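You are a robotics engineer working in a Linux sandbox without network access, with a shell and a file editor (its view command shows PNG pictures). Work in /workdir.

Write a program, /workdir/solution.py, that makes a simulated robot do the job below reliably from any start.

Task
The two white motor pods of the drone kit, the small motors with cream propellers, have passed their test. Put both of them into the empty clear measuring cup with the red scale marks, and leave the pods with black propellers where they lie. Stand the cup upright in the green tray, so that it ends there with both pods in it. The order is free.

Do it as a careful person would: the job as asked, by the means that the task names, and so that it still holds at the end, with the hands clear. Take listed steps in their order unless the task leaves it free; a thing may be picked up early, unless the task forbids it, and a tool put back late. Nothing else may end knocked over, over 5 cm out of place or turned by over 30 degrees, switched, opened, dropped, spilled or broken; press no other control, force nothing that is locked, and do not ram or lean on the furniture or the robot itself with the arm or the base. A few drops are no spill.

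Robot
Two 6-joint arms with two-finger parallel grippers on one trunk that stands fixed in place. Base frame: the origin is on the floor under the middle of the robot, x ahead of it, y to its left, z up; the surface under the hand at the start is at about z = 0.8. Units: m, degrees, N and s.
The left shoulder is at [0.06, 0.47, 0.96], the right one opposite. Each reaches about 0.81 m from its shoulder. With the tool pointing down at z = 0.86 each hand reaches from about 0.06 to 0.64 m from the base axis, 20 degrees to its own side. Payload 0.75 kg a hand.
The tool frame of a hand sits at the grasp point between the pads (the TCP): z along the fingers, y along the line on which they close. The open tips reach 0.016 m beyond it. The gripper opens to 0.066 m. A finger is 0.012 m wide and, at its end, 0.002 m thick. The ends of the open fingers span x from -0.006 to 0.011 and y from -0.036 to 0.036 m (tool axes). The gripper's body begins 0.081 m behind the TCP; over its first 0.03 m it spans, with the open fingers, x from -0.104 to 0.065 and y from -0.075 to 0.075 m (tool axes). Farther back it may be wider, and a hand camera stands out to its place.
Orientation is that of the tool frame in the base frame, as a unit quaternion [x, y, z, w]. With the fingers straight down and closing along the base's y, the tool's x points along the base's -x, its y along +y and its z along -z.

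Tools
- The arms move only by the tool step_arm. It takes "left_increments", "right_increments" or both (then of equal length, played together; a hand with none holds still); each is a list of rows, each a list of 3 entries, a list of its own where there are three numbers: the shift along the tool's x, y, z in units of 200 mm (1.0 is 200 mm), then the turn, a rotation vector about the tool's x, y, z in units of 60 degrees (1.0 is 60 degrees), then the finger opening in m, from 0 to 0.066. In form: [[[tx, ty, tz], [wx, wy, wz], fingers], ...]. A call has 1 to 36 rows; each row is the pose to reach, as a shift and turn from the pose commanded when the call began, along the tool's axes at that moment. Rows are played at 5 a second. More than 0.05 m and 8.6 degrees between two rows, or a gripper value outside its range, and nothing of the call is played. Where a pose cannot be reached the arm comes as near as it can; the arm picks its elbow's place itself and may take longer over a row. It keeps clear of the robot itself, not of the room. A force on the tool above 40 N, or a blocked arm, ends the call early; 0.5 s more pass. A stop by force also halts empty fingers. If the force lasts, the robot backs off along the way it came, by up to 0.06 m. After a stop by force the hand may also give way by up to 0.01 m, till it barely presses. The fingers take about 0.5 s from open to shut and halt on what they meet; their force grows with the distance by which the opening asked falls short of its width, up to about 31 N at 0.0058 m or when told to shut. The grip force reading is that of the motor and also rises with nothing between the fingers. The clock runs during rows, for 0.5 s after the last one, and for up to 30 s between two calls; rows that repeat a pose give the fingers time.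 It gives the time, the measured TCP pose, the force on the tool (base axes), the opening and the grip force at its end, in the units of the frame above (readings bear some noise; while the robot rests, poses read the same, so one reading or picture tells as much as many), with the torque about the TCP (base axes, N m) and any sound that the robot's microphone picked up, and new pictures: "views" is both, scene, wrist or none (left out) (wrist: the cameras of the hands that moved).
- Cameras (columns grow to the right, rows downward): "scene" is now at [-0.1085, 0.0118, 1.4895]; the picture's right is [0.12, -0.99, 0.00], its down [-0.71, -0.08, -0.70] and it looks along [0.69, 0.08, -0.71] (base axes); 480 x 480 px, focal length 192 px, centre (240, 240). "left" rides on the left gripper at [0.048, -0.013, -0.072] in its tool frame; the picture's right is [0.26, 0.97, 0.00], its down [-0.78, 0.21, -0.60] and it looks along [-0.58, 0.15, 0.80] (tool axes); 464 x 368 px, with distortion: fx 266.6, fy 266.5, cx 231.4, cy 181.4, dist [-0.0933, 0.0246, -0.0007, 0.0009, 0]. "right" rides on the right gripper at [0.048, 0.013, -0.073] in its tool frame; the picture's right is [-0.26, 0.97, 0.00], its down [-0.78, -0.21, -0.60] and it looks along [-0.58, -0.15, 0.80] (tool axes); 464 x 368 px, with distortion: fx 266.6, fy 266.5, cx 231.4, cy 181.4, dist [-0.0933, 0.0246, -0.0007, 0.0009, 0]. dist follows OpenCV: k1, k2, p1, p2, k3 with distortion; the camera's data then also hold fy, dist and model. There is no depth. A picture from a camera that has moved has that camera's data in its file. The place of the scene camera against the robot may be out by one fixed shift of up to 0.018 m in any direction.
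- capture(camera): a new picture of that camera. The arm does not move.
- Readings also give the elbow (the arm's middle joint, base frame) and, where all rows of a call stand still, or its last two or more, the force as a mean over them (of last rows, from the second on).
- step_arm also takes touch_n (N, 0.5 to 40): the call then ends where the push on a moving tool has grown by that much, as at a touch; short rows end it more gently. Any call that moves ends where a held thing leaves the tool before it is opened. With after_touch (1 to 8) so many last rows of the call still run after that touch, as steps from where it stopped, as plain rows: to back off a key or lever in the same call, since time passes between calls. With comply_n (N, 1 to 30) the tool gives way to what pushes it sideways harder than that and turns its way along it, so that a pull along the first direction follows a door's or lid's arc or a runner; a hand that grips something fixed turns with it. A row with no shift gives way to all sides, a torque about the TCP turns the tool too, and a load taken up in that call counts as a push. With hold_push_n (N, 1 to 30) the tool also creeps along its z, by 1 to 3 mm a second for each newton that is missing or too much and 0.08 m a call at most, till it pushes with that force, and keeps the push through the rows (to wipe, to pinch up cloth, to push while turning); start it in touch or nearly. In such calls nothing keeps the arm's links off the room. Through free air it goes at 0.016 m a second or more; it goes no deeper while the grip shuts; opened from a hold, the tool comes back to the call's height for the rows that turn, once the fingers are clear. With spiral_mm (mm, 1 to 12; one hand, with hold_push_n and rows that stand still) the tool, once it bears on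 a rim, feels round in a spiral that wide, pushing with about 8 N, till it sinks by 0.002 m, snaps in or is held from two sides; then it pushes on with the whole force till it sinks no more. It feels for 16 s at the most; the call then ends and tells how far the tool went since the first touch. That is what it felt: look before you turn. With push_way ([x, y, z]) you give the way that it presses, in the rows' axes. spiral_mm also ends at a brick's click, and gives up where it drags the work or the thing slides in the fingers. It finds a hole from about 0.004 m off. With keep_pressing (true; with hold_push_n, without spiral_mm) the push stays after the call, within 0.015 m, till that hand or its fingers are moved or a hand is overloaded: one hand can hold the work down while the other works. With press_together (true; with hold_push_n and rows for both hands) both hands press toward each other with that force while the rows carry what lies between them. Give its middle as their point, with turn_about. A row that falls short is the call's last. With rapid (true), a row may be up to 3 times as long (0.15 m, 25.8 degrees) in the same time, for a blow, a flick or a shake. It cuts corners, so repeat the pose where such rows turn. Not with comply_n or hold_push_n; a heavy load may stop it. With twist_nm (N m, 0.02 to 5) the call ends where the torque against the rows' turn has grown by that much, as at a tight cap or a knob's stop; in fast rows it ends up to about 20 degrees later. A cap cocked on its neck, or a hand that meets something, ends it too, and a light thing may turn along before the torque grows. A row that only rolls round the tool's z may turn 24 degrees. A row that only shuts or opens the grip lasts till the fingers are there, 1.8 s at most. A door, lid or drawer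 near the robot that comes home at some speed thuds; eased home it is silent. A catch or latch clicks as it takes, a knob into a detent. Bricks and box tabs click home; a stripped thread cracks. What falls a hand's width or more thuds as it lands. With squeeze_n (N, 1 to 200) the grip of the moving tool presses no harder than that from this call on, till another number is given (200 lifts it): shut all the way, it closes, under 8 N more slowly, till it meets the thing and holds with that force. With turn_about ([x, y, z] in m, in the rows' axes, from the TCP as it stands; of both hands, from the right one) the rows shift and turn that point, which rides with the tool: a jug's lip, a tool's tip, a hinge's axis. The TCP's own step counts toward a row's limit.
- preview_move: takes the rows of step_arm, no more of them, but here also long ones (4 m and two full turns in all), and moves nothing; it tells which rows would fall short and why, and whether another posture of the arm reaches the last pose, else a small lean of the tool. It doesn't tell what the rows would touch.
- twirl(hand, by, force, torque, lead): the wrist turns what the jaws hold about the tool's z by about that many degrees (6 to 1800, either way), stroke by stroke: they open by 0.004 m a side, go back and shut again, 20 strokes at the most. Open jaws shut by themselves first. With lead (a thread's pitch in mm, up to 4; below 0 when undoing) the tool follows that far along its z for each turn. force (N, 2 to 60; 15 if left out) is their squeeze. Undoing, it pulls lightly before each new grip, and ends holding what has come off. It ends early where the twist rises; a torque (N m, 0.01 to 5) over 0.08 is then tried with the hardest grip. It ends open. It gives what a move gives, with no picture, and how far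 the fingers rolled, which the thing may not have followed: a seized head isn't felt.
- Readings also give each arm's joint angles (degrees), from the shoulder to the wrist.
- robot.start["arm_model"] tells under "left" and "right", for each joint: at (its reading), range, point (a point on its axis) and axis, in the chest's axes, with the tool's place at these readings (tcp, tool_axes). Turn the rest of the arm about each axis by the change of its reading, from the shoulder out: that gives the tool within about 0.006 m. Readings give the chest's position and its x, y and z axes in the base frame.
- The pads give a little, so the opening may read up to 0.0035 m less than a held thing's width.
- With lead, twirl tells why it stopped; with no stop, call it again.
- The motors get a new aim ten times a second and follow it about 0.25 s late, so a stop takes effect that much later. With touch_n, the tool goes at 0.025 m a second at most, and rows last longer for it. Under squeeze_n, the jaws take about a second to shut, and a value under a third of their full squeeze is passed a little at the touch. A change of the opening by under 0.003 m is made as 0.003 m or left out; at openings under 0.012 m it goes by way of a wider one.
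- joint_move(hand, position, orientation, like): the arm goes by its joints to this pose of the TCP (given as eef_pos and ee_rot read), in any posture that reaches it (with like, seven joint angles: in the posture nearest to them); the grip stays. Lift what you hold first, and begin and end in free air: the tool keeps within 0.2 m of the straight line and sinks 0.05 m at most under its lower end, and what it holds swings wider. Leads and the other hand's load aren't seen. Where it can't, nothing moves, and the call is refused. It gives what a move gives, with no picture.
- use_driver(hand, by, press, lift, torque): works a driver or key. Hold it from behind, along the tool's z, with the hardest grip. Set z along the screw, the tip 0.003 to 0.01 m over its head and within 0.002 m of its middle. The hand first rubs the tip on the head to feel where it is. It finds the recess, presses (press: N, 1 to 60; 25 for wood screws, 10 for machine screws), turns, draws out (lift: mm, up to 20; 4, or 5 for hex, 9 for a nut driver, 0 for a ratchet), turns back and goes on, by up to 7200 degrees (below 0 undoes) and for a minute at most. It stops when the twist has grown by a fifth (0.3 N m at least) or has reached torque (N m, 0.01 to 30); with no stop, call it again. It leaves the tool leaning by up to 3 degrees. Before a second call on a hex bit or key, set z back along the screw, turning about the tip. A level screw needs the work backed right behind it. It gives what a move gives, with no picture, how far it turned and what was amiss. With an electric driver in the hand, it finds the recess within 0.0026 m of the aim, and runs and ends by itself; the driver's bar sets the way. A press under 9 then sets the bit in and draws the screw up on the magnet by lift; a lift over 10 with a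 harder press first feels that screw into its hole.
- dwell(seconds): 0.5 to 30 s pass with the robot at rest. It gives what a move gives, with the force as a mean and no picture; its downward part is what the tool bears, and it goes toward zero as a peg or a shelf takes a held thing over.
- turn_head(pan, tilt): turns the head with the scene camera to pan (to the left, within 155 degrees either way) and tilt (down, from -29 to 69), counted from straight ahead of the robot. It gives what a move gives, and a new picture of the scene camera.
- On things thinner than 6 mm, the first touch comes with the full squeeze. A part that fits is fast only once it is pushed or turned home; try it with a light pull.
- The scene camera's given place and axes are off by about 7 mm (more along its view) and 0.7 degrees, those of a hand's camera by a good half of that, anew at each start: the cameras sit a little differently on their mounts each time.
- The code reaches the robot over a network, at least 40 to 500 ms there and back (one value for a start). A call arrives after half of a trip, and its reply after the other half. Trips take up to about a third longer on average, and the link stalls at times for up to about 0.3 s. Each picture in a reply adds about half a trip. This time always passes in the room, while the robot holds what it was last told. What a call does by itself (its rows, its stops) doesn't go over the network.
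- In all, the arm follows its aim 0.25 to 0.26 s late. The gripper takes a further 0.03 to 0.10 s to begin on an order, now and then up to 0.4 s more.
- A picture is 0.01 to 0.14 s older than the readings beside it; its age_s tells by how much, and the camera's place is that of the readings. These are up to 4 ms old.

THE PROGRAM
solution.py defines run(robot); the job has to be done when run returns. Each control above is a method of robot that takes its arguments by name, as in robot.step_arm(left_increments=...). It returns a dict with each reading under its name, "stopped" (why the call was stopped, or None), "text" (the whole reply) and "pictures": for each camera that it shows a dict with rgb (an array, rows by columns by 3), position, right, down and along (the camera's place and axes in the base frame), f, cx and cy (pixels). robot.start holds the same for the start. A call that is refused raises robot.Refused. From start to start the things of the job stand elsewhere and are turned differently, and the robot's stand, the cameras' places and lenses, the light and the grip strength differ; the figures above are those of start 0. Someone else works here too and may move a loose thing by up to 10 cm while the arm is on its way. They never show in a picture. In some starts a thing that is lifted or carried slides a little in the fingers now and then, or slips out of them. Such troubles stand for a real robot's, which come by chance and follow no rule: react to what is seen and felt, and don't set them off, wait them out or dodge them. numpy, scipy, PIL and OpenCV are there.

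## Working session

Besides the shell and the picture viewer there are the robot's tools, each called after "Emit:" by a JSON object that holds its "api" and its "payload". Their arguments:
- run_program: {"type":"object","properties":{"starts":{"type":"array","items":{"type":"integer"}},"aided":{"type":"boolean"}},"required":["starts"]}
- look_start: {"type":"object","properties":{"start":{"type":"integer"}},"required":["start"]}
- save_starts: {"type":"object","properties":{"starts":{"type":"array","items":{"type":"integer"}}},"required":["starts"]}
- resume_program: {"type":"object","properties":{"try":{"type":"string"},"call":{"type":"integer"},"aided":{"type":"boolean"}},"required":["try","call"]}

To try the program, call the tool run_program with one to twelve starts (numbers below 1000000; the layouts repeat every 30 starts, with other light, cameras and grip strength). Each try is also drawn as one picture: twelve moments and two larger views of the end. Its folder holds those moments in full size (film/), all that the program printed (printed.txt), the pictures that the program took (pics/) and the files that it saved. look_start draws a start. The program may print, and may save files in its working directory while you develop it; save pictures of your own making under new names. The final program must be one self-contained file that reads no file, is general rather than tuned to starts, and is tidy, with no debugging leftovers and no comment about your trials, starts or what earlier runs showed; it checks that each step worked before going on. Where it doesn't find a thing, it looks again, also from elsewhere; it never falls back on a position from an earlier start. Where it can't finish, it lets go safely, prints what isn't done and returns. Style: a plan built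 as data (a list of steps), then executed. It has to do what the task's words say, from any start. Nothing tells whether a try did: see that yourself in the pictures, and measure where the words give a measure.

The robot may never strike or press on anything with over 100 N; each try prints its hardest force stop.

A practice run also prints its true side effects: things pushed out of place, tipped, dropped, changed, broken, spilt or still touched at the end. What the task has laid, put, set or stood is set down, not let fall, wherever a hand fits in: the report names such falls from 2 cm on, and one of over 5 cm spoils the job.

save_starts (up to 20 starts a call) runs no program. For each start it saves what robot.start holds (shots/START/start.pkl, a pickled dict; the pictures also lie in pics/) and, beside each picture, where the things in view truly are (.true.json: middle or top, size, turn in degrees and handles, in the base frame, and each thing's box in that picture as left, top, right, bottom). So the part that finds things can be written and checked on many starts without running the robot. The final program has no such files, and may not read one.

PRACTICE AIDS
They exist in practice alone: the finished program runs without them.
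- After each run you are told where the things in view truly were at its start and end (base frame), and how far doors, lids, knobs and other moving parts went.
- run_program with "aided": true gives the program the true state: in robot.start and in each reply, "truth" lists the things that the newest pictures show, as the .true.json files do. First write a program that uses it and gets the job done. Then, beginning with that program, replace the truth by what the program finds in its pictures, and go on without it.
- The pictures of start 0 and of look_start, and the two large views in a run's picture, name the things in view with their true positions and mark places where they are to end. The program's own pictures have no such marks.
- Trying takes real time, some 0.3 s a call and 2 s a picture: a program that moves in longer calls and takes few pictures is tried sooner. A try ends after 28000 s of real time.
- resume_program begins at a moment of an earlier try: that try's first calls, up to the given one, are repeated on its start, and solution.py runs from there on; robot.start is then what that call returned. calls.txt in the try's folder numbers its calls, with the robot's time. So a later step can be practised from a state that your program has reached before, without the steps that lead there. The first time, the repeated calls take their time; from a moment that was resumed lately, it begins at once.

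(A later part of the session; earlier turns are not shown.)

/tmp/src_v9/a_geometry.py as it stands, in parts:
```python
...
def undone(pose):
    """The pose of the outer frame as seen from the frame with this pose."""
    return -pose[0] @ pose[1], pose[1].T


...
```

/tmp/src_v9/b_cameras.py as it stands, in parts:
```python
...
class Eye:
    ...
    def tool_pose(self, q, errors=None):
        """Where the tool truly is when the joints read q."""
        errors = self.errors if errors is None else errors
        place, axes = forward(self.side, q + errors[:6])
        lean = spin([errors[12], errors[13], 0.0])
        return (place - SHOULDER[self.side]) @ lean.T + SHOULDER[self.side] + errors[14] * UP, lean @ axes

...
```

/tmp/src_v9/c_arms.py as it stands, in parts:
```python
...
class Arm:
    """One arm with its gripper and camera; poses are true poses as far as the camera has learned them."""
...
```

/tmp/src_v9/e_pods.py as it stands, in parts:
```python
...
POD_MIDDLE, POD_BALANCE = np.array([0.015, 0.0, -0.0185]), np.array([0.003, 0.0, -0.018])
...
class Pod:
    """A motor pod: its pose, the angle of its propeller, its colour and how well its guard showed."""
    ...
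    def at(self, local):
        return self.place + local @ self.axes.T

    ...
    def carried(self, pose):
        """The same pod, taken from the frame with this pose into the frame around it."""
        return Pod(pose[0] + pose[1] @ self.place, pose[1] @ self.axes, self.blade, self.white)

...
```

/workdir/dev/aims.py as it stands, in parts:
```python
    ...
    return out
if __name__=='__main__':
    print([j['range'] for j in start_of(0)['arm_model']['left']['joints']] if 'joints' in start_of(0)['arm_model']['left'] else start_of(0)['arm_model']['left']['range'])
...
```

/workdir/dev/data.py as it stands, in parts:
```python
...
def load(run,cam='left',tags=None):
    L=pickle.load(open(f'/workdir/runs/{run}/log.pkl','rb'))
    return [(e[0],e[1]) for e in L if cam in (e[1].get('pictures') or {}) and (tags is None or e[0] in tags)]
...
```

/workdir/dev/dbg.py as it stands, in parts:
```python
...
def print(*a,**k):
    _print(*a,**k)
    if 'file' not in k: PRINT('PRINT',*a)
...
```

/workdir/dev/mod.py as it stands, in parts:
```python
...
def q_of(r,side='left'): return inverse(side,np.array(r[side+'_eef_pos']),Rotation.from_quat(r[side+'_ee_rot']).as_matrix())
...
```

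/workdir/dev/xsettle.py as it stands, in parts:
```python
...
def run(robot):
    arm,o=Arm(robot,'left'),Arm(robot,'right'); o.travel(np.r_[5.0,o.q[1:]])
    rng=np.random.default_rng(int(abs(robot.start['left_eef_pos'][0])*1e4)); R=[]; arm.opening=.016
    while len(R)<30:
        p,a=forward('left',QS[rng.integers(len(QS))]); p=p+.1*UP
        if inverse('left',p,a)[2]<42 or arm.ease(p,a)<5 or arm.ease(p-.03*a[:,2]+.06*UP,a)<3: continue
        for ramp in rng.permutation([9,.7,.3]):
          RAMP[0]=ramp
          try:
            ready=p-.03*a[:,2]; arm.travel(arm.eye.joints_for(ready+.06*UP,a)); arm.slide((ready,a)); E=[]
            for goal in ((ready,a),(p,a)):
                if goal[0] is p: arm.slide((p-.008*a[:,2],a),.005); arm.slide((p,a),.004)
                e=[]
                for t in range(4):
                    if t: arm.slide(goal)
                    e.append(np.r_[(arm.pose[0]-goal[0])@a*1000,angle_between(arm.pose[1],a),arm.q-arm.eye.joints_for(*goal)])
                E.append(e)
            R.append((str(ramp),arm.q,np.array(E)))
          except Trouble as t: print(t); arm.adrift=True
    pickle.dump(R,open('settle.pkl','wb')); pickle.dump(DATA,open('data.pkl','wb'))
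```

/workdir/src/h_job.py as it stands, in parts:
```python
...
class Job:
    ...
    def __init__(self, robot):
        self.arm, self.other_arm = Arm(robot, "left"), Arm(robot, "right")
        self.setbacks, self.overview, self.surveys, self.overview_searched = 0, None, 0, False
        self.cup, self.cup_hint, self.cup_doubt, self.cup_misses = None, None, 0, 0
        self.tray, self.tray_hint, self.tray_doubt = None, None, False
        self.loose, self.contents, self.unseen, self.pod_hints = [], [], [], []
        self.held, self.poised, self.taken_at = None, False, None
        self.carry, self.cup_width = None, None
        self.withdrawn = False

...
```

```bash
cd /workdir; cat src/c_arms.py src/a_geometry.py src/c_hand.py
```

```text
# ---------------------------------------------------------------- arms

CRUISE = 0.135


def joint_play(q):
    """How far each soft joint rests from its aim after moving up (first row) or down (second row)."""
    upper, fore = np.sin(np.radians([q[1] + 11.2, q[1] + q[2]]))
    return np.array([[-0.17, -1.1 + 0.4 * upper + 1.25 * fore, -0.15, -0.2, -0.25, -0.29],
                     [0.17, -0.1 + 1.55 * upper + 1.85 * fore, 1.0, 0.15, 0.3, 0.25]])


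def between(start, end, shares):
    """Poses on the straight way from one pose to another."""
    shares = np.asarray(shares, float)[:, None]
    return start[0] + shares * (end[0] - start[0]), spin(shares * spin_of(end[1] @ start[1].T)) @ start[1]


class Arm:
    """One arm with its gripper and camera; poses are true poses as far as the camera has learned them."""

    def __init__(self, robot, side):
        self.robot, self.side, self.eye = robot, side, Eye(side, robot.start)
        self.take(robot.start)
        self.aim, self.opening = None, min(self.width, WIDE_OPEN)
        self.way, self.learned = np.zeros(6, int), np.zeros((2, 6))
        self.load, self.least_width = np.zeros((0, 4)), None
        self.barred, self.adrift = [], False

    def take(self, reply):
        axes = Rotation.from_quat(reply[self.side + "_ee_rot"]).as_matrix()
        self.q = inverse(self.side, np.array(reply[self.side + "_eef_pos"]), axes)
        self.width, self.squeeze = reply[self.side + "_grip_width"], reply[self.side + "_finger_force"]
        self.stopped, self.fell_short = reply.get("stopped"), "out of reach" in reply.get("text", "")

    @property
    def pose(self):
        return self.eye.tool_pose(self.q)

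    def anchor(self):
        """Command the present posture outright, so that later rows start from a known aim."""
        aim = self.q - joint_play(self.q).mean(0)
        place, axes = forward(self.side, aim)
        self.take(self.robot.joint_move(hand=self.side, position=place.tolist(), like=np.insert(aim, 2, 0).tolist(),
                                        orientation=Rotation.from_matrix(axes).as_quat().tolist()))
        self.aim, self.adrift = aim, False

    def send(self, aims, **options):
        """Play joint aims as rows of step_arm; False if a call was stopped or fell short."""
        dense = [self.aim]
        for aim in aims:
            a, b = forward(self.side, dense[-1]), forward(self.side, aim)
            parts = int(max(np.linalg.norm(b[0] - a[0]) / 0.04, angle_between(a[1], b[1]) / 7.0)) + 1
            dense.extend(np.linspace(dense[-1], aim, parts + 1)[1:])
        for first in range(0, len(dense) - 1, 22):
            places, axes = forward(self.side, np.array(dense[first:first + 23]))
            shifts = (places[1:] - places[0]) @ axes[0] / 0.2
            turns = np.degrees(spin_of(axes[0].T @ axes[1:])) / 60
            rows = [[s.tolist(), t.tolist(), float(self.opening)] for s, t in zip(shifts, turns)]
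            self.take(self.robot.step_arm(**{self.side + "_increments": rows}, **options))
            self.aim = dense[first + len(rows)]
            if self.stopped:
                self.aim, self.adrift = self.q, True
            elif self.fell_short:
                self.aim, self.adrift = self.q - joint_play(self.q).mean(0), True
                self.barred.append(self.q)
            if self.least_width is not None and self.width < self.least_width:
                self.least_width = None
                raise Slipped("the fingers have closed further")
            if self.stopped or self.fell_short:
                return False
        return True

    def follow(self, path, free=True, **options):
        """Move through joint readings, aiming past the play of each joint."""
        if self.aim is None:
            self.anchor()
        aims, at, aim, moved = [], self.q, self.aim, np.zeros(6, bool)
        for q in path:
            moves = np.abs(q - at) > 0.05
            self.way = np.where(moves, q < at, self.way).astype(int)
            past = (joint_play(q) + self.learned)[self.way, np.arange(6)]
            if not aims:
                aims.append(np.where(moves, at - past, aim))
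            at, aim, moved = np.where(moves, q, at), np.where(moves, q - past, aim), moved | moves
            aims.append(aim)
        if not self.send(aims + [aim] * 2, **options):
            return False
        if free:
            self.learned[self.way, np.arange(6)] += np.where(moved, 0.8 * (self.q - at), 0.0)
            self.learned = np.clip(self.learned, -0.7, 0.7)
        return True

    def persist(self, q, way, **options):
        """Follow way() to q. Friction alone can stop a stretched arm, so go on after a stop while there is headway."""
        nearest, stalls = np.inf, 0
        while not self.follow(way(), **options):
            left = np.abs(q - self.q).max()
            stalls, nearest = stalls + (left > nearest - 1.0), min(left, nearest)
            if stalls > 2:
                raise Trouble("the arm is held back")

    def ease(self, places, axes, least_elbow=JOINT_LOW[2]):
        """Degrees of room that the joints have at these tool poses; a stretched elbow counts as short of room."""
        q = self.eye.joints_for(places, axes)
        room = np.minimum(joint_room(q), 0.5 * (q[..., 2] - least_elbow))
        for posture in self.barred:
            room = np.minimum(room, np.abs(q - posture).max(-1) - 6)
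        return np.where(clear_of_robot(self.side, *forward(self.side, q)), room, -90)

    def load_height(self, places, axes):
        return (axes[..., 2, :] @ self.load[:, :3].T - self.load[:, 3]).min(-1, initial=0.0) + places[..., 2] - TABLE

    def height(self, places, axes):
        """Height over the table of the lowest point of the hand and its load."""
        return np.min([*hand_heights(places, axes, self.opening), self.load_height(places, axes)], 0)

    def travel(self, q, step=0.04):
        """Swing to these joint readings, rising midway as far as needed to keep hand and load above everything."""
        def way():
            places, _ = forward(self.side, np.linspace(self.q, q, 9))
            length = np.linalg.norm(np.diff(places, axis=0), axis=1).sum()
            shares = np.linspace(0, 1, int(max(length / step, np.abs(q - self.q).max() / (170 * step))) + 2)
            for rise in range(0, 30, 2):
                path = self.q + shares[:, None] * (q - self.q) - rise * np.sin(np.pi * shares)[:, None] * np.eye(6)[1]
                low = self.height(*self.eye.tool_pose(path))
                need = np.minimum(low[0] + 0.4 * length * shares, low[-1] + 0.4 * length * (1 - shares))
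                if (low > np.minimum(need, CRUISE) - 0.003).all():
                    break
            return path[1:]
        if self.adrift:
            self.anchor()
        self.persist(q, way)

    def slide(self, pose, step=0.01, **options):
        """Go to a pose in a straight line."""
        def way():
            here = self.pose
            rows = int(max(np.linalg.norm(pose[0] - here[0]) / step, angle_between(pose[1], here[1]) / (300 * step))) + 1
            return self.eye.joints_for(*between(here, pose, np.arange(1, rows + 1) / rows))
        self.persist(self.eye.joints_for(*pose), way, **options)

    def rise(self, height=CRUISE - 0.03):
        """Lift the hand straight up till it and its load are this high over the table."""
        place, axes = self.pose
        if self.height(place, axes) < height - 0.005:
            self.slide((place + (height - self.height(place, axes)) * UP, axes), 0.015)

    def settle(self, pose, within=0.0017, tries=6):
        """Take out what the soft joints have left of a move. Small moves scatter too, so each try asks a little less."""
        for slack in 0.0003 * np.arange(tries):
            here = self.pose
            off = np.linalg.norm(pose[0] - here[0])
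            if off < within + slack and angle_between(pose[1], here[1]) < 1.5:
                return
            self.slide(pose)
            if off > 0.008 and np.linalg.norm(self.pose[0] - here[0]) < 0.002:
                break  # Something is in the way.
        self.adrift |= bool(np.linalg.norm(pose[0] - self.pose[0]) > 0.004)

    def grip(self, opening, rows=4, **options):
        self.opening = float(np.clip(opening, 0.0, WIDE_OPEN))
        if self.aim is None:
            self.anchor()
        return self.send([self.aim] * rows, **options)

    def let_go(self, opening):
        self.load, self.least_width = np.zeros((0, 4)), None
        self.grip(opening, 5)

    def look(self, learn=False):
        picture = self.robot.capture(camera=self.side)["pictures"][self.side]
        return self.eye.add(picture, self.width, learn and not len(self.load))

    def hide_load(self, view):
        """Mark what the load covers in the latest view."""
        place, axes = self.pose
        return view.hide(np.c_[place + self.load[:, :3] @ axes.T, self.load[:, 3]])

    def outlooks(self, target, distance, slant):
        """Postures that show a place past the fingers and their load, with the line of sight and the drawback of each."""
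        side, tilt, roll, farther = every(np.arange(-60, 61, 20), np.arange(0, 73, 6), np.arange(-165, 166, 15), [0, 0.04, 0.08])
        axes = tool_axes(bearing(self.side, target) + side, tilt, roll)
        offset, mount = self.eye.mount()
        beside = -np.sign(((self.load[:, :3] - offset) @ mount)[:, 0].sum())
        sight = axes @ mount @ unit([0.45 * beside, -0.35 if beside else -0.1, 1.0])
        places = target - (distance + farther)[:, None] * sight - axes @ offset
        q, lean = self.eye.joints_for(places, axes), np.degrees(np.arccos(-sight[:, 2]))
        fine = (self.ease(places, axes) > 8) & (self.height(places, axes) > target[2] - TABLE + 0.075)
        fine &= (lean < 64) & (np.abs(q[:, 3]) < 75) & (q[:, 2] > 40)
        if not fine.any():
            raise Trouble("a place cannot be looked at")
        strain = 0.0006 * np.abs(q[:, 3]) + 0.02 * np.maximum(50 - q[:, 2], 0) + 0.022 * np.maximum(lean - slant, 0)
        return q[fine], sight[fine], (strain + 5 * farther)[fine]

    def tour(self, target, distance, slant, count):
        """Some of the outlooks, with lines of sight as different as the arm allows, in a handy order."""
        q, sight, strain = self.outlooks(target, distance, slant)
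        chosen, apart = [], -sight[:, 2]
        while len(chosen) < count:
            chosen.append(np.argmax(apart - strain))
            apart = np.linalg.norm(sight[:, None] - sight[chosen], axis=-1).min(1)
            apart = np.where(apart < 0.1, apart - 1, apart)
        tour = sorted(q[chosen], key=lambda posture: posture[5])
        return tour[::-1] if abs(tour[-1][5] - self.q[5]) < abs(tour[0][5] - self.q[5]) else tour
import copy
from functools import lru_cache

import cv2
import numpy as np
from scipy import ndimage
from scipy.sparse import coo_matrix
from scipy.spatial import cKDTree
from scipy.spatial.transform import Rotation

TABLE = 0.8
UP = np.array([0.0, 0.0, 1.0])
SHOULDER = {"left": np.array([0.06, 0.47, 0.96]), "right": np.array([0.06, -0.47, 0.96])}
MIRROR = {"left": -1.0, "right": 1.0}
ELBOW_OFFSET, UPPER_ARM, FOREARM, HAND = 0.05955, 0.3, 0.3, 0.19973
WIDE_OPEN = 0.066


class Trouble(Exception):
    """A step of the job could not be done."""


class Slipped(Trouble):
    """What the fingers held may no longer be between them."""


# ---------------------------------------------------------------- geometry

def unit(v):
    v = np.asarray(v, float)
    return v / np.maximum(np.linalg.norm(v, axis=-1, keepdims=True), 1e-12)


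def turn(axis, degrees):
    """Rotation matrices about base axis 0, 1 or 2; degrees may be an array."""
    a = np.radians(np.asarray(degrees, float))
    i, j = (axis + 1) % 3, (axis + 2) % 3
    m = np.zeros(a.shape + (3, 3))
    m[..., axis, axis] = 1.0
    m[..., i, i] = m[..., j, j] = np.cos(a)
    m[..., j, i] = np.sin(a)
    m[..., i, j] = -np.sin(a)
    return m


def spin(vector):
    return Rotation.from_rotvec(vector).as_matrix()


def spin_of(matrix):
    return Rotation.from_matrix(matrix).as_rotvec()


def angle_between(a, b):
    return np.degrees(np.arccos(np.clip((np.sum(a * b, axis=(-1, -2)) - 1) / 2, -1, 1)))


def flipped(m):
    return np.swapaxes(m, -1, -2)


def undone(pose):
    """The pose of the outer frame as seen from the frame with this pose."""
    return -pose[0] @ pose[1], pose[1].T


def every(*choices):
    """All combinations of the choices, as one flat array for each."""
    return [g.ravel() for g in np.meshgrid(*choices, indexing="ij")]


def tool_axes(azimuth, tilt, roll=0.0):
    """Fingers down, leaning by tilt toward azimuth, then rolled about their own axis."""
    return turn(2, azimuth) @ turn(1, 180.0 - np.asarray(tilt, float)) @ turn(2, roll)


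def bearing(side, point):
    d = np.asarray(point)[:2] - SHOULDER[side][:2]
    return np.degrees(np.arctan2(d[1], d[0]))


def forward(side, q):
    """Tool place and axes for six joint angles (degrees)."""
    q, s = np.asarray(q, float), MIRROR[side]
    axes = turn(2, s * q[..., 0]) @ turn(1, q[..., 1])
    place = SHOULDER[side] + axes @ np.array([ELBOW_OFFSET, 0.0, UPPER_ARM])
    axes = axes @ turn(1, q[..., 2])
    place = place + axes[..., 2] * FOREARM
    axes = axes @ turn(2, s * q[..., 3]) @ turn(1, q[..., 4]) @ turn(2, s * q[..., 5])
    return place + axes[..., 2] * HAND, axes


def inverse(side, place, axes):
    """Joint angles for a tool pose; out of reach the elbow comes out straight."""
    s = MIRROR[side]
    w = place - axes[..., 2] * HAND - SHOULDER[side]
    upper, lean = np.hypot(ELBOW_OFFSET, UPPER_ARM), np.arctan2(ELBOW_OFFSET, UPPER_ARM)
    waist, out = np.degrees(np.arctan2(w[..., 1], w[..., 0])), np.hypot(w[..., 0], w[..., 1])
    bend = np.arccos(np.clip((out ** 2 + w[..., 2] ** 2 - upper ** 2 - FOREARM ** 2) / (2 * upper * FOREARM), -1, 1))
    shoulder = np.arctan2(out, w[..., 2]) - np.arctan2(FOREARM * np.sin(bend), upper + FOREARM * np.cos(bend)) - lean
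    shoulder, elbow = np.degrees(shoulder), np.degrees(bend + lean)
    m = flipped(turn(2, waist) @ turn(1, shoulder + elbow)) @ axes
    wrist = np.degrees([np.arctan2(m[..., 1, 2], m[..., 0, 2]), np.arccos(np.clip(m[..., 2, 2], -1, 1)),
                        np.arctan2(m[..., 2, 1], -m[..., 2, 0])])
    return np.stack([s * waist, shoulder, elbow, s * wrist[0], wrist[1], s * wrist[2]], -1)


JOINT_LOW = np.array([-120.0, -60.0, 12.0, -150.0, 4.0, -173.0])
JOINT_HIGH = np.array([120.0, 70.0, 170.0, 150.0, 124.0, 173.0])


def joint_room(q):
    """Degrees left to the nearest joint limit or singular posture."""
    return np.minimum(q - JOINT_LOW, JOINT_HIGH - q).min(-1)


# Lower and upper corners, in the tool frame, of the gripper's slide, camera, motor and wrist.
HAND_BOXES = np.array([[[-0.028, -0.077, -0.115], [0.028, 0.077, -0.08]], [[0.02, -0.036, -0.115], [0.068, 0.036, -0.064]],
                       [[-0.105, -0.036, -0.14], [0.0, 0.036, -0.08]], [[-0.04, -0.04, -0.25], [0.04, 0.04, -0.11]]])
STAND_EDGE = np.array([0.16, 0.795])


def box_distance(gaps):
    return np.linalg.norm(np.maximum(gaps, 0), axis=-1) + np.minimum(gaps.max(-1), 0)


def hand_clearance(local, opening):
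    """Rough distance from the gripper of points given in the tool frame (below zero: inside)."""
    x, y, back = local[..., 0], np.abs(local[..., 1]) - opening / 2, TIP - local[..., 2]
    half, inner, outer = (np.interp(back, FINGER[:, 0], FINGER[:, n]) for n in (1, 2, 3))
    gap = box_distance(np.stack([np.maximum(-back, back - 0.1), 0.94 * (np.abs(x) - half),
                                 np.maximum(inner - y, 0.92 * (y - outer))], -1))
    for low, high in HAND_BOXES:
        gap = np.minimum(gap, box_distance(np.maximum(low - local, local - high)))
    return gap


def hand_heights(place, axes, opening):
    """Height over the table of the lowest point of the fingers, and of the rest of the hand."""
    rise = axes[..., 2, :]
    fingers = (rise @ finger_corners(opening).reshape(-1, 3).T).min(-1)
    body = (rise[..., None, None, :] * HAND_BOXES).min(-2).sum(-1).min(-1)
    return place[..., 2] + fingers - TABLE, place[..., 2] + body - TABLE


def clear_of_robot(side, place, axes):
    """Whether the hand keeps off the plate that the arms stand on, and off its own arm's foot."""
    corners = np.concatenate([np.transpose(every(*box.T)) for box in HAND_BOXES] + [finger_corners(WIDE_OPEN).reshape(-1, 3)])
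    points = place[..., None, :] + corners @ flipped(axes)
    off_foot = np.linalg.norm((points - SHOULDER[side])[..., :2], axis=-1) > 0.15
    return ((box_distance(points[..., ::2] - STAND_EDGE) > 0.045) & off_foot).all(-1)
```

```bash
cd /workdir/dev; cat mod.py rp.py; ls -t *.py | head -12; grep -n "release\|held <" ../runs/043_start114/out.txt | cut -c1-260 | head -20
```

```text
import glob,sys,pickle,time
sys.path.insert(0,'/workdir/dev')
for _f in sorted(glob.glob('/workdir/src/[a-z]_*.py')): exec(compile(open(_f).read(),_f,'exec'))
from data import sheet,load,plot
np.set_printoptions(suppress=True,linewidth=200,precision=4)
def start_of(n): return pickle.load(open(f'/workdir/shots/{n}/start.pkl','rb'))
def q_of(r,side='left'): return inverse(side,np.array(r[side+'_eef_pos']),Rotation.from_quat(r[side+'_ee_rot']).as_matrix())
def show_err(e): return 'dq %s mount %s %s base %s %s'%(e[:6].round(2),(e[6:9]*1000).round(1),np.degrees(e[9:12]).round(2),np.degrees(e[12:14]).round(2),(e[14:]*1000).round(1))
from mod import *
import os,lay
def replay(run,cal=(3,8,16),fresh=False):
    f=f'/tmp/rp_{run}.pkl'
    if os.path.exists(f) and not fresh:
        E=pickle.load(open(f,'rb')); return E
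    L=pickle.load(open(f'../runs/{run}/log.pkl','rb')); n=int(run.split('start')[1])
    st=pickle.load(open(f'../runs/{run}/start.pkl','rb')) if os.path.exists(f'../runs/{run}/start.pkl') else start_of(n)
    E=Eye('left',st); w=.066
    for e in L:
        w=e[1].get('left_grip_width',w)
        if e[0]=='capture':
            v=E.add(e[1]["pictures"]["left"],w,True); v.truth=e[1].get('truth')
            if len(E.views)-1 in cal: E.calibrate()
    E.calibrate(); pickle.dump(E,open(f,'wb')); return E
def views_of(run):
    """All left views of a full run, by call number, with the run's last calibration."""
    f=f'/tmp/vw_{run}.pkl'
    if os.path.exists(f): return pickle.load(open(f,'rb'))
    L=pickle.load(open(f'../runs/{run}/log.pkl','rb')); st=pickle.load(open(f'../runs/{run}/start.pkl','rb')); E=Eye('left',st); w=.066; V={}
    saved=pickle.load(open(f'../runs/{run}/eye.pkl','rb')) if os.path.exists(f'../runs/{run}/eye.pkl') else None
    if saved: E.errors=saved['errors']
    for i,e in enumerate(L):
        w=e[1].get('left_grip_width',w)
        if e[0]=='capture' and 'left' in e[1]['pictures']:
            p=e[1]['pictures']['left']; learn=not saved and w>.064 and p['along'][2]<-.5 and len(E.keys)<45
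            v=V[i+1]=E.add(p,w,learn=learn); v.truth=e[1].get('truth')
            if learn and len(E.keys) in (4,9,20): E.calibrate()
            if saved and i+1 in saved['poses']: v.place,v.axes=saved['poses'][i+1]
    if not saved: E.calibrate()
    E.pairs=E.keys=[]
    for v in V.values(): v.marks=None
    pickle.dump((E,V),open(f,'wb')); return E,V
def span(V,a,b): return [v for k,v in V.items() if a<=k<=b]
k35.py
k34.py
k33.py
dbg.py
k32.py
k31.py
k30.py
k29.py
xsettle.py
k28.py
k27.py
k26.py
32:106 t260 held <W hub [0.5745 0.0665 0.9237] z [0.77 0.47 0.43] b -34 s 0.00> was <W hub [0.574  0.0685 0.9228] z [0.77 0.47 0.43] b -34 s 0.00> 0.2403 0.0023
34:109 t269 held <W hub [ 0.1755 -0.123   0.9489] z [ 0.3   0.79 -0.53] b -34 s 0.00> was <W hub [ 0.174  -0.125   0.9496] z [ 0.28  0.77 -0.58] b -34 s 0.00> 0.3735 0.0023
37:113 t281 held <W hub [ 0.2783 -0.103   0.9351] z [ 0.2  -0.16  0.97] b -34 s 0.00 mid [  1.   1. 114.] com [  9.  10. 115.] up [ 0.01 -0.25  0.97]> was <W hub [ 0.2783 -0.1033  0.9354] z [ 0.19 -0.16  0.97] b -34 s 0.00 mid [  1.   1. 115.] com [  9.  10. 1
40:117 t287 held <W hub [ 0.279  -0.1048  0.8991] z [ 0.2  -0.15  0.97] b -34 s 0.00 mid [ 1. -1. 78.] com [ 9.  8. 79.] up [ 0.02 -0.25  0.97]> was <W hub [ 0.2788 -0.1046  0.8991] z [ 0.2  -0.15  0.97] b -34 s 0.00 mid [ 1. -1. 78.] com [ 9.  8. 79.] up [ 0.
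43:119 t291 release <W hub [ 0.2798 -0.1045  0.8893] z [ 0.2  -0.16  0.97] b -34 s 0.00 mid [ 2. -0. 69.] com [10.  9. 69.] up [ 0.01 -0.25  0.97]>
53:145 t354 held <W hub [0.6376 0.1346 0.9097] z [-0.01  1.   -0.1 ] b 56 s 0.00> was <W hub [0.6381 0.1352 0.9098] z [-0.01  1.   -0.08] b 56 s 0.00> 0.4895 0.0027
55:148 t361 held <W hub [ 0.209  -0.1337  0.9222] z [ 0.28  0.77 -0.58] b 56 s 0.00 mid [-50. -32. 140.] com [-58. -34. 132.] up [ 0.66 -0.48 -0.58]> was <W hub [ 0.2084 -0.1335  0.9227] z [ 0.28  0.76 -0.58] b 56 s 0.00 mid [-50. -32. 140.] com [-59. -34. 132
58:152 t369 held <W hub [ 0.2841 -0.1167  0.9364] z [0.56 0.16 0.81] b 56 s 0.00 mid [  0. -16. 127.] com [  8.  -9. 120.] up [ 0.54 -0.22  0.81]> was <W hub [ 0.2844 -0.1168  0.9368] z [0.55 0.17 0.82] b 56 s 0.00 mid [  1. -16. 127.] com [  8.  -9. 121.] up 
61:156 t375 held <W hub [ 0.2826 -0.1158  0.9064] z [0.53 0.18 0.83] b 56 s 0.00 mid [ -2. -14.  96.] com [ 7. -8. 90.] up [ 0.54 -0.13  0.83]> was <W hub [ 0.2827 -0.1156  0.9063] z [0.52 0.18 0.83] b 56 s 0.00 mid [ -1. -14.  96.] com [ 7. -8. 90.] up [ 0.54
64:159 t380 release <W hub [ 0.2829 -0.1172  0.8974] z [0.52 0.19 0.83] b 56 s 0.00 mid [ -1. -15.  87.] com [ 7. -9. 81.] up [ 0.54 -0.12  0.83]>
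78:183 t438 held <W hub [ 0.2812 -0.1152  0.9359] z [0.55 0.16 0.82] b 60 s 0.00 mid [ -4. -12. 126.] com [  5.  -7. 120.] up [ 0.56 -0.11  0.82]> was <W hub [ 0.2814 -0.114   0.9357] z [0.54 0.17 0.82] b 60 s 0.00 mid [ -3. -11. 126.] com [  5.  -6. 119.] up 
80:186 t445 held <W hub [ 0.2197 -0.1404  0.9263] z [ 0.24  0.82 -0.52] b 60 s 0.00 mid [-39. -39. 144.] com [-47. -42. 135.] up [ 0.7  -0.48 -0.52]> was <W hub [ 0.2194 -0.1409  0.9264] z [ 0.24  0.81 -0.53] b 60 s 0.00 mid [-39. -39. 144.] com [-47. -42. 135
83:190 t454 held <W hub [ 0.279  -0.1121  0.9351] z [0.47 0.25 0.85] b 60 s 0.00 mid [ -3. -13. 124.] com [  4.  -6. 118.] up [ 0.52 -0.11  0.85]> was <W hub [ 0.2794 -0.1123  0.9354] z [0.45 0.25 0.85] b 60 s 0.00 mid [ -3. -13. 124.] com [  5.  -6. 119.] up 
86:195 t461 held <W hub [ 0.2797 -0.1132  0.9046] z [0.47 0.25 0.85] b 60 s 0.00 mid [ -3. -14.  94.] com [ 5. -7. 88.] up [ 0.52 -0.11  0.85]> was <W hub [ 0.2797 -0.1129  0.9046] z [0.46 0.25 0.85] b 60 s 0.00 mid [ -3. -13.  94.] com [ 5. -6. 88.] up [ 0.51
89:196 t464 release <W hub [ 0.2799 -0.1109  0.892 ] z [0.47 0.24 0.85] b 60 s 0.00 mid [ -3. -11.  81.] com [ 5. -4. 75.] up [ 0.52 -0.12  0.85]>
100:222 t523 held <W hub [ 0.2822 -0.1201  0.951 ] z [0.46 0.21 0.86] b 64 s 0.00 mid [ -1. -18. 139.] com [  7. -12. 134.] up [ 0.49 -0.1   0.86]> was <W hub [ 0.2821 -0.1209  0.9505] z [0.47 0.21 0.86] b 64 s 0.00 mid [ -2. -19. 139.] com [  7. -12. 134.] up
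102:225 t532 held <W hub [ 0.1812 -0.1246  0.9491] z [ 0.29  0.8  -0.53] b 64 s 0.00> was <W hub [ 0.1819 -0.1255  0.95  ] z [ 0.28  0.78 -0.55] b 64 s 0.00> 0.361 0.0027
105:229 t541 held <W hub [ 0.2818 -0.11    0.9372] z [0.4  0.27 0.87] b 64 s 0.00 mid [  1. -11. 125.] com [  8.  -3. 120.] up [ 0.48 -0.1   0.87]> was <W hub [ 0.2809 -0.1126  0.9365] z [0.45 0.27 0.85] b 64 s 0.00 mid [ -2. -12. 125.] com [  6.  -5. 120.] up
108:233 t547 held <W hub [ 0.2796 -0.1131  0.9052] z [0.41 0.27 0.87] b 64 s 0.00 mid [ -2. -14.  93.] com [ 6. -6. 88.] up [ 0.48 -0.11  0.87]> was <W hub [ 0.2803 -0.1129  0.9051] z [0.4  0.27 0.88] b 64 s 0.00 mid [ -1. -14.  93.] com [ 6. -6. 88.] up [ 0.4
111:234 t549 release <W hub [ 0.2789 -0.1141  0.8944] z [0.42 0.27 0.87] b 64 s 0.00 mid [ -2. -15.  83.] com [ 5. -7. 77.] up [ 0.48 -0.12  0.87]>
```

```bash
cd /workdir/dev; cat > s1.py <<'EOF'
from mod import *
class FakeRobot:
    def __init__(s,st): s.start=st
def P(d):
    p=Pod(d['place'],d['axes'],d['blade'],d['white']); return p
def load_run(run):
    L=pickle.load(open(f'../runs/{run}/log.pkl','rb')); st=pickle.load(open(f'../runs/{run}/start.pkl','rb')); S=pickle.load(open(f'../runs/{run}/eye.pkl','rb'))
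    arm=Arm(FakeRobot(st),'left'); arm.eye.errors=S['errors']
    def pose_at(n):
        for e in L[:n][::-1]:
            if 'left_eef_pos' in e[1]: return arm.eye.tool_pose(q_of(e[1]))
    N=S['notes']; rel=[(n,v) for n,v in N if v[0]=='release']
    out=dict(errors=S['errors'],st={k:v for k,v in st.items()})
    helds=[P(v[1]).carried(undone(pose_at(n))) for n,v in rel]
    cont=[(n,[P(d) for d in v[1]]) for n,v in N if v[0]=='contents']
    cups=[(n,v[1]) for n,v in N if v[0]=='cup']
    out.update(helds=helds,rel=[P(v[1]) for n,v in rel],first=[c for n,c in cont if n<rel[1][0]][-1],cup=[c for n,c in cups if n<rel[1][0]][-1],final=cont[-1][1])
    return out
if __name__=='__main__':
    import os
    R={}
    for d in sorted(glob.glob('../runs/03[5-9]_*')+glob.glob('../runs/04[1-3]_*')):
        run=os.path.basename(d)
        try: R[run]=load_run(run)
        except Exception as e: print(run,repr(e))
    for r in R.values():
        for k in ('helds','rel','first','final'): r[k]=[p.__dict__ for p in r[k]]
    pickle.dump(R,open('/tmp/seat.pkl','wb')); print(len(R))
EOF
python s1.py
cat > s2.py <<'EOF'
from s1 import *
R=pickle.load(open('/tmp/seat.pkl','rb'))
def yaw_of(p): return np.degrees(np.arctan2(p.axes[1,0],p.axes[0,0]))
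for run,r in R.items():
    if len(r['first'])!=1: continue
    f=P(r['first'][0]); h=[P(d) for d in r['helds']]; rel=[P(d) for d in r['rel']]; fin=sorted([P(d) for d in r['final']],key=lambda p:p.at(POD_MIDDLE)[2])
    print(run,'cup',r['cup'][:2].round(2),'hand',[int(np.sign(x.axes[1,2])) for x in h[:2]],'yaw1 %.0f->%.0f'%(yaw_of(rel[0]),yaw_of(f)),'b1 %.0f'%f.blade,'up1',f.axes[2].round(2),'dyaw2 %.0f'%((yaw_of(rel[1])-yaw_of(f)+180)%360-180),'b2 %.0f'%rel[1].blade,'up2',rel[1].axes[2].round(2),'rel2 %.0f'%((rel[1].at(POD_MIDDLE)-r['cup'])[2]*1000),'end %.0f'%((fin[-1].at(POD_MIDDLE)-r['cup'])[2]*1000))
EOF
python s2.py
```

```text
036_start67 IndexError('list index out of range')
039_start90 FileNotFoundError(2, 'No such file or directory')
039_start91 FileNotFoundError(2, 'No such file or directory')
039_start92 FileNotFoundError(2, 'No such file or directory')
039_start93 FileNotFoundError(2, 'No such file or directory')
042_start100 FileNotFoundError(2, 'No such file or directory')
29
035_start62 cup [ 0.25 -0.12] hand [1, 1] yaw1 -147->-149 b1 54 up1 [-0.04 -0.05  1.  ] dyaw2 36 b2 52 up2 [ 0.39 -0.2   0.9 ] rel2 80 end 75
037_start67 cup [ 0.36 -0.11] hand [1, -1] yaw1 -136->-142 b1 60 up1 [ 0.06 -0.1   0.99] dyaw2 132 b2 -48 up2 [0.14 0.17 0.98] rel2 78 end 73
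038_start107 cup [ 0.32 -0.04] hand [1, 1] yaw1 -122->-120 b1 -18 up1 [-0.09  0.    1.  ] dyaw2 -90 b2 56 up2 [ 0.12 -0.34  0.93] rel2 79 end 73
038_start108 cup [ 0.3  -0.02] hand [-1, 1] yaw1 59->65 b1 -82 up1 [0.21 0.38 0.9 ] dyaw2 82 b2 54 up2 [ 0.28 -0.25  0.93] rel2 78 end 72
038_start109 cup [ 0.27 -0.13] hand [1, 1] yaw1 -124->-126 b1 -16 up1 [-0.09 -0.01  1.  ] dyaw2 -84 b2 52 up2 [ 0.08 -0.28  0.96] rel2 80 end 73
038_start110 cup [ 0.33 -0.09] hand [1, 1] yaw1 -118->-122 b1 -22 up1 [-0.11 -0.16  0.98] dyaw2 -67 b2 56 up2 [ 0.27 -0.23  0.93] rel2 76 end 70
038_start111 cup [ 0.37 -0.05] hand [1, 1] yaw1 -113->-116 b1 -28 up1 [-0.12  0.12  0.99] dyaw2 -105 b2 56 up2 [ 0.1  -0.18  0.98] rel2 78 end 71
038_start112 cup [ 0.27 -0.03] hand [1, 1] yaw1 -130->-133 b1 -24 up1 [-0.07 -0.05  1.  ] dyaw2 -7 b2 56 up2 [ 0.53 -0.09  0.84] rel2 86 end 70
038_start113 cup [ 0.27 -0.14] hand [1, 1] yaw1 -139->-140 b1 -24 up1 [-0.02 -0.15  0.99] dyaw2 -43 b2 56 up2 [ 0.53 -0.16  0.83] rel2 83 end 72
041_start90 cup [ 0.33 -0.11] hand [1, 1] yaw1 -135->-135 b1 -30 up1 [-0.09  0.03  1.  ] dyaw2 -8 b2 56 up2 [ 0.47 -0.01  0.88] rel2 83 end 77
041_start91 cup [ 0.31 -0.11] hand [1, 1] yaw1 -113->-112 b1 -24 up1 [-0.11 -0.02  0.99] dyaw2 -100 b2 54 up2 [ 0.15 -0.22  0.96] rel2 77 end 72
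041_start92 cup [ 0.25 -0.11] hand [1, 1] yaw1 -122->-127 b1 0 up1 [-0.03 -0.28  0.96] dyaw2 -67 b2 58 up2 [ 0.4  -0.22  0.89] rel2 75 end 71
041_start93 cup [ 0.41 -0.13] hand [1, 1] yaw1 -119->-119 b1 -28 up1 [-0.11  0.06  0.99] dyaw2 2 b2 56 up2 [ 0.53 -0.22  0.82] rel2 85 end 77
041_start94 cup [ 0.31 -0.18] hand [1, 1] yaw1 -109->-113 b1 -20 up1 [-0.08 -0.    1.  ] dyaw2 -81 b2 54 up2 [-0.   -0.3   0.96] rel2 80 end 73
041_start95 cup [ 0.28 -0.01] hand [1, 1] yaw1 -121->-119 b1 -26 up1 [-0.1  -0.01  0.99] dyaw2 -104 b2 56 up2 [ 0.3  -0.21  0.93] rel2 75 end 71
041_start96 cup [0.36 0.02] hand [1, 1] yaw1 -115->-118 b1 -26 up1 [-0.12 -0.15  0.98] dyaw2 -100 b2 54 up2 [ 0.27 -0.23  0.93] rel2 76 end 70
042_start101 cup [ 0.38 -0.2 ] hand [1, 1] yaw1 -104->-109 b1 -20 up1 [-0.1  -0.15  0.98] dyaw2 -69 b2 56 up2 [ 0.35 -0.31  0.88] rel2 75 end 71
042_start102 cup [ 0.35 -0.13] hand [1, 1] yaw1 -112->-111 b1 -20 up1 [-0.08 -0.    1.  ] dyaw2 -79 b2 52 up2 [ 0.01 -0.37  0.93] rel2 80 end 73
042_start103 cup [ 0.44 -0.14] hand [1, 1] yaw1 -110->-116 b1 -14 up1 [-0.08 -0.15  0.99] dyaw2 -57 b2 54 up2 [ 0.28 -0.23  0.93] rel2 78 end 72
042_start97 cup [ 0.36 -0.11] hand [1, 1] yaw1 -117->-115 b1 -32 up1 [-0.12  0.1   0.99] dyaw2 -15 b2 56 up2 [ 0.54 -0.12  0.84] rel2 86 end 75
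042_start98 cup [ 0.33 -0.04] hand [1, 1] yaw1 -130->-128 b1 -40 up1 [-0.11  0.01  0.99] dyaw2 -10 b2 56 up2 [ 0.49 -0.18  0.85] rel2 83 end 76
042_start99 cup [ 0.34 -0.14] hand [1, 1] yaw1 -130->-129 b1 -28 up1 [-0.11  0.07  0.99] dyaw2 -9 b2 54 up2 [ 0.51 -0.11  0.85] rel2 83 end 77
043_start100 cup [ 0.29 -0.1 ] hand [1, 1] yaw1 -111->-111 b1 -28 up1 [-0.1   0.08  0.99] dyaw2 -19 b2 58 up2 [ 0.53 -0.08  0.84] rel2 85 end 77
043_start104 cup [0.32 0.03] hand [1, 1] yaw1 -121->-123 b1 -20 up1 [-0.13 -0.08  0.99] dyaw2 -98 b2 56 up2 [ 0.28 -0.24  0.93] rel2 76 end 70
043_start105 cup [ 0.34 -0.2 ] hand [1, 1] yaw1 -120->-128 b1 -14 up1 [-0.08 -0.18  0.98] dyaw2 -18 b2 56 up2 [ 0.18 -0.17  0.97] rel2 80 end 74
043_start106 cup [ 0.47 -0.07] hand [1, 1] yaw1 -92->-94 b1 -32 up1 [-0.11 -0.04  0.99] dyaw2 -77 b2 54 up2 [ 0.25 -0.27  0.93] rel2 76 end 70
043_start114 cup [ 0.26 -0.11] hand [1, 1] yaw1 -131->-131 b1 -26 up1 [-0.07 -0.06  1.  ] dyaw2 -13 b2 56 up2 [ 0.54 -0.12  0.83] rel2 87 end 77
043_start115 cup [ 0.31 -0.2 ] hand [1, 1] yaw1 -120->-120 b1 -26 up1 [-0.12 -0.11  0.99] dyaw2 -70 b2 56 up2 [ 0.19 -0.15  0.97] rel2 78 end 70
043_start116 cup [ 0.34 -0.05] hand [1, 1] yaw1 -128->-121 b1 -14 up1 [-0.09 -0.16  0.98] dyaw2 -75 b2 56 up2 [ 0.32 -0.2   0.93] rel2 75 end 71
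```

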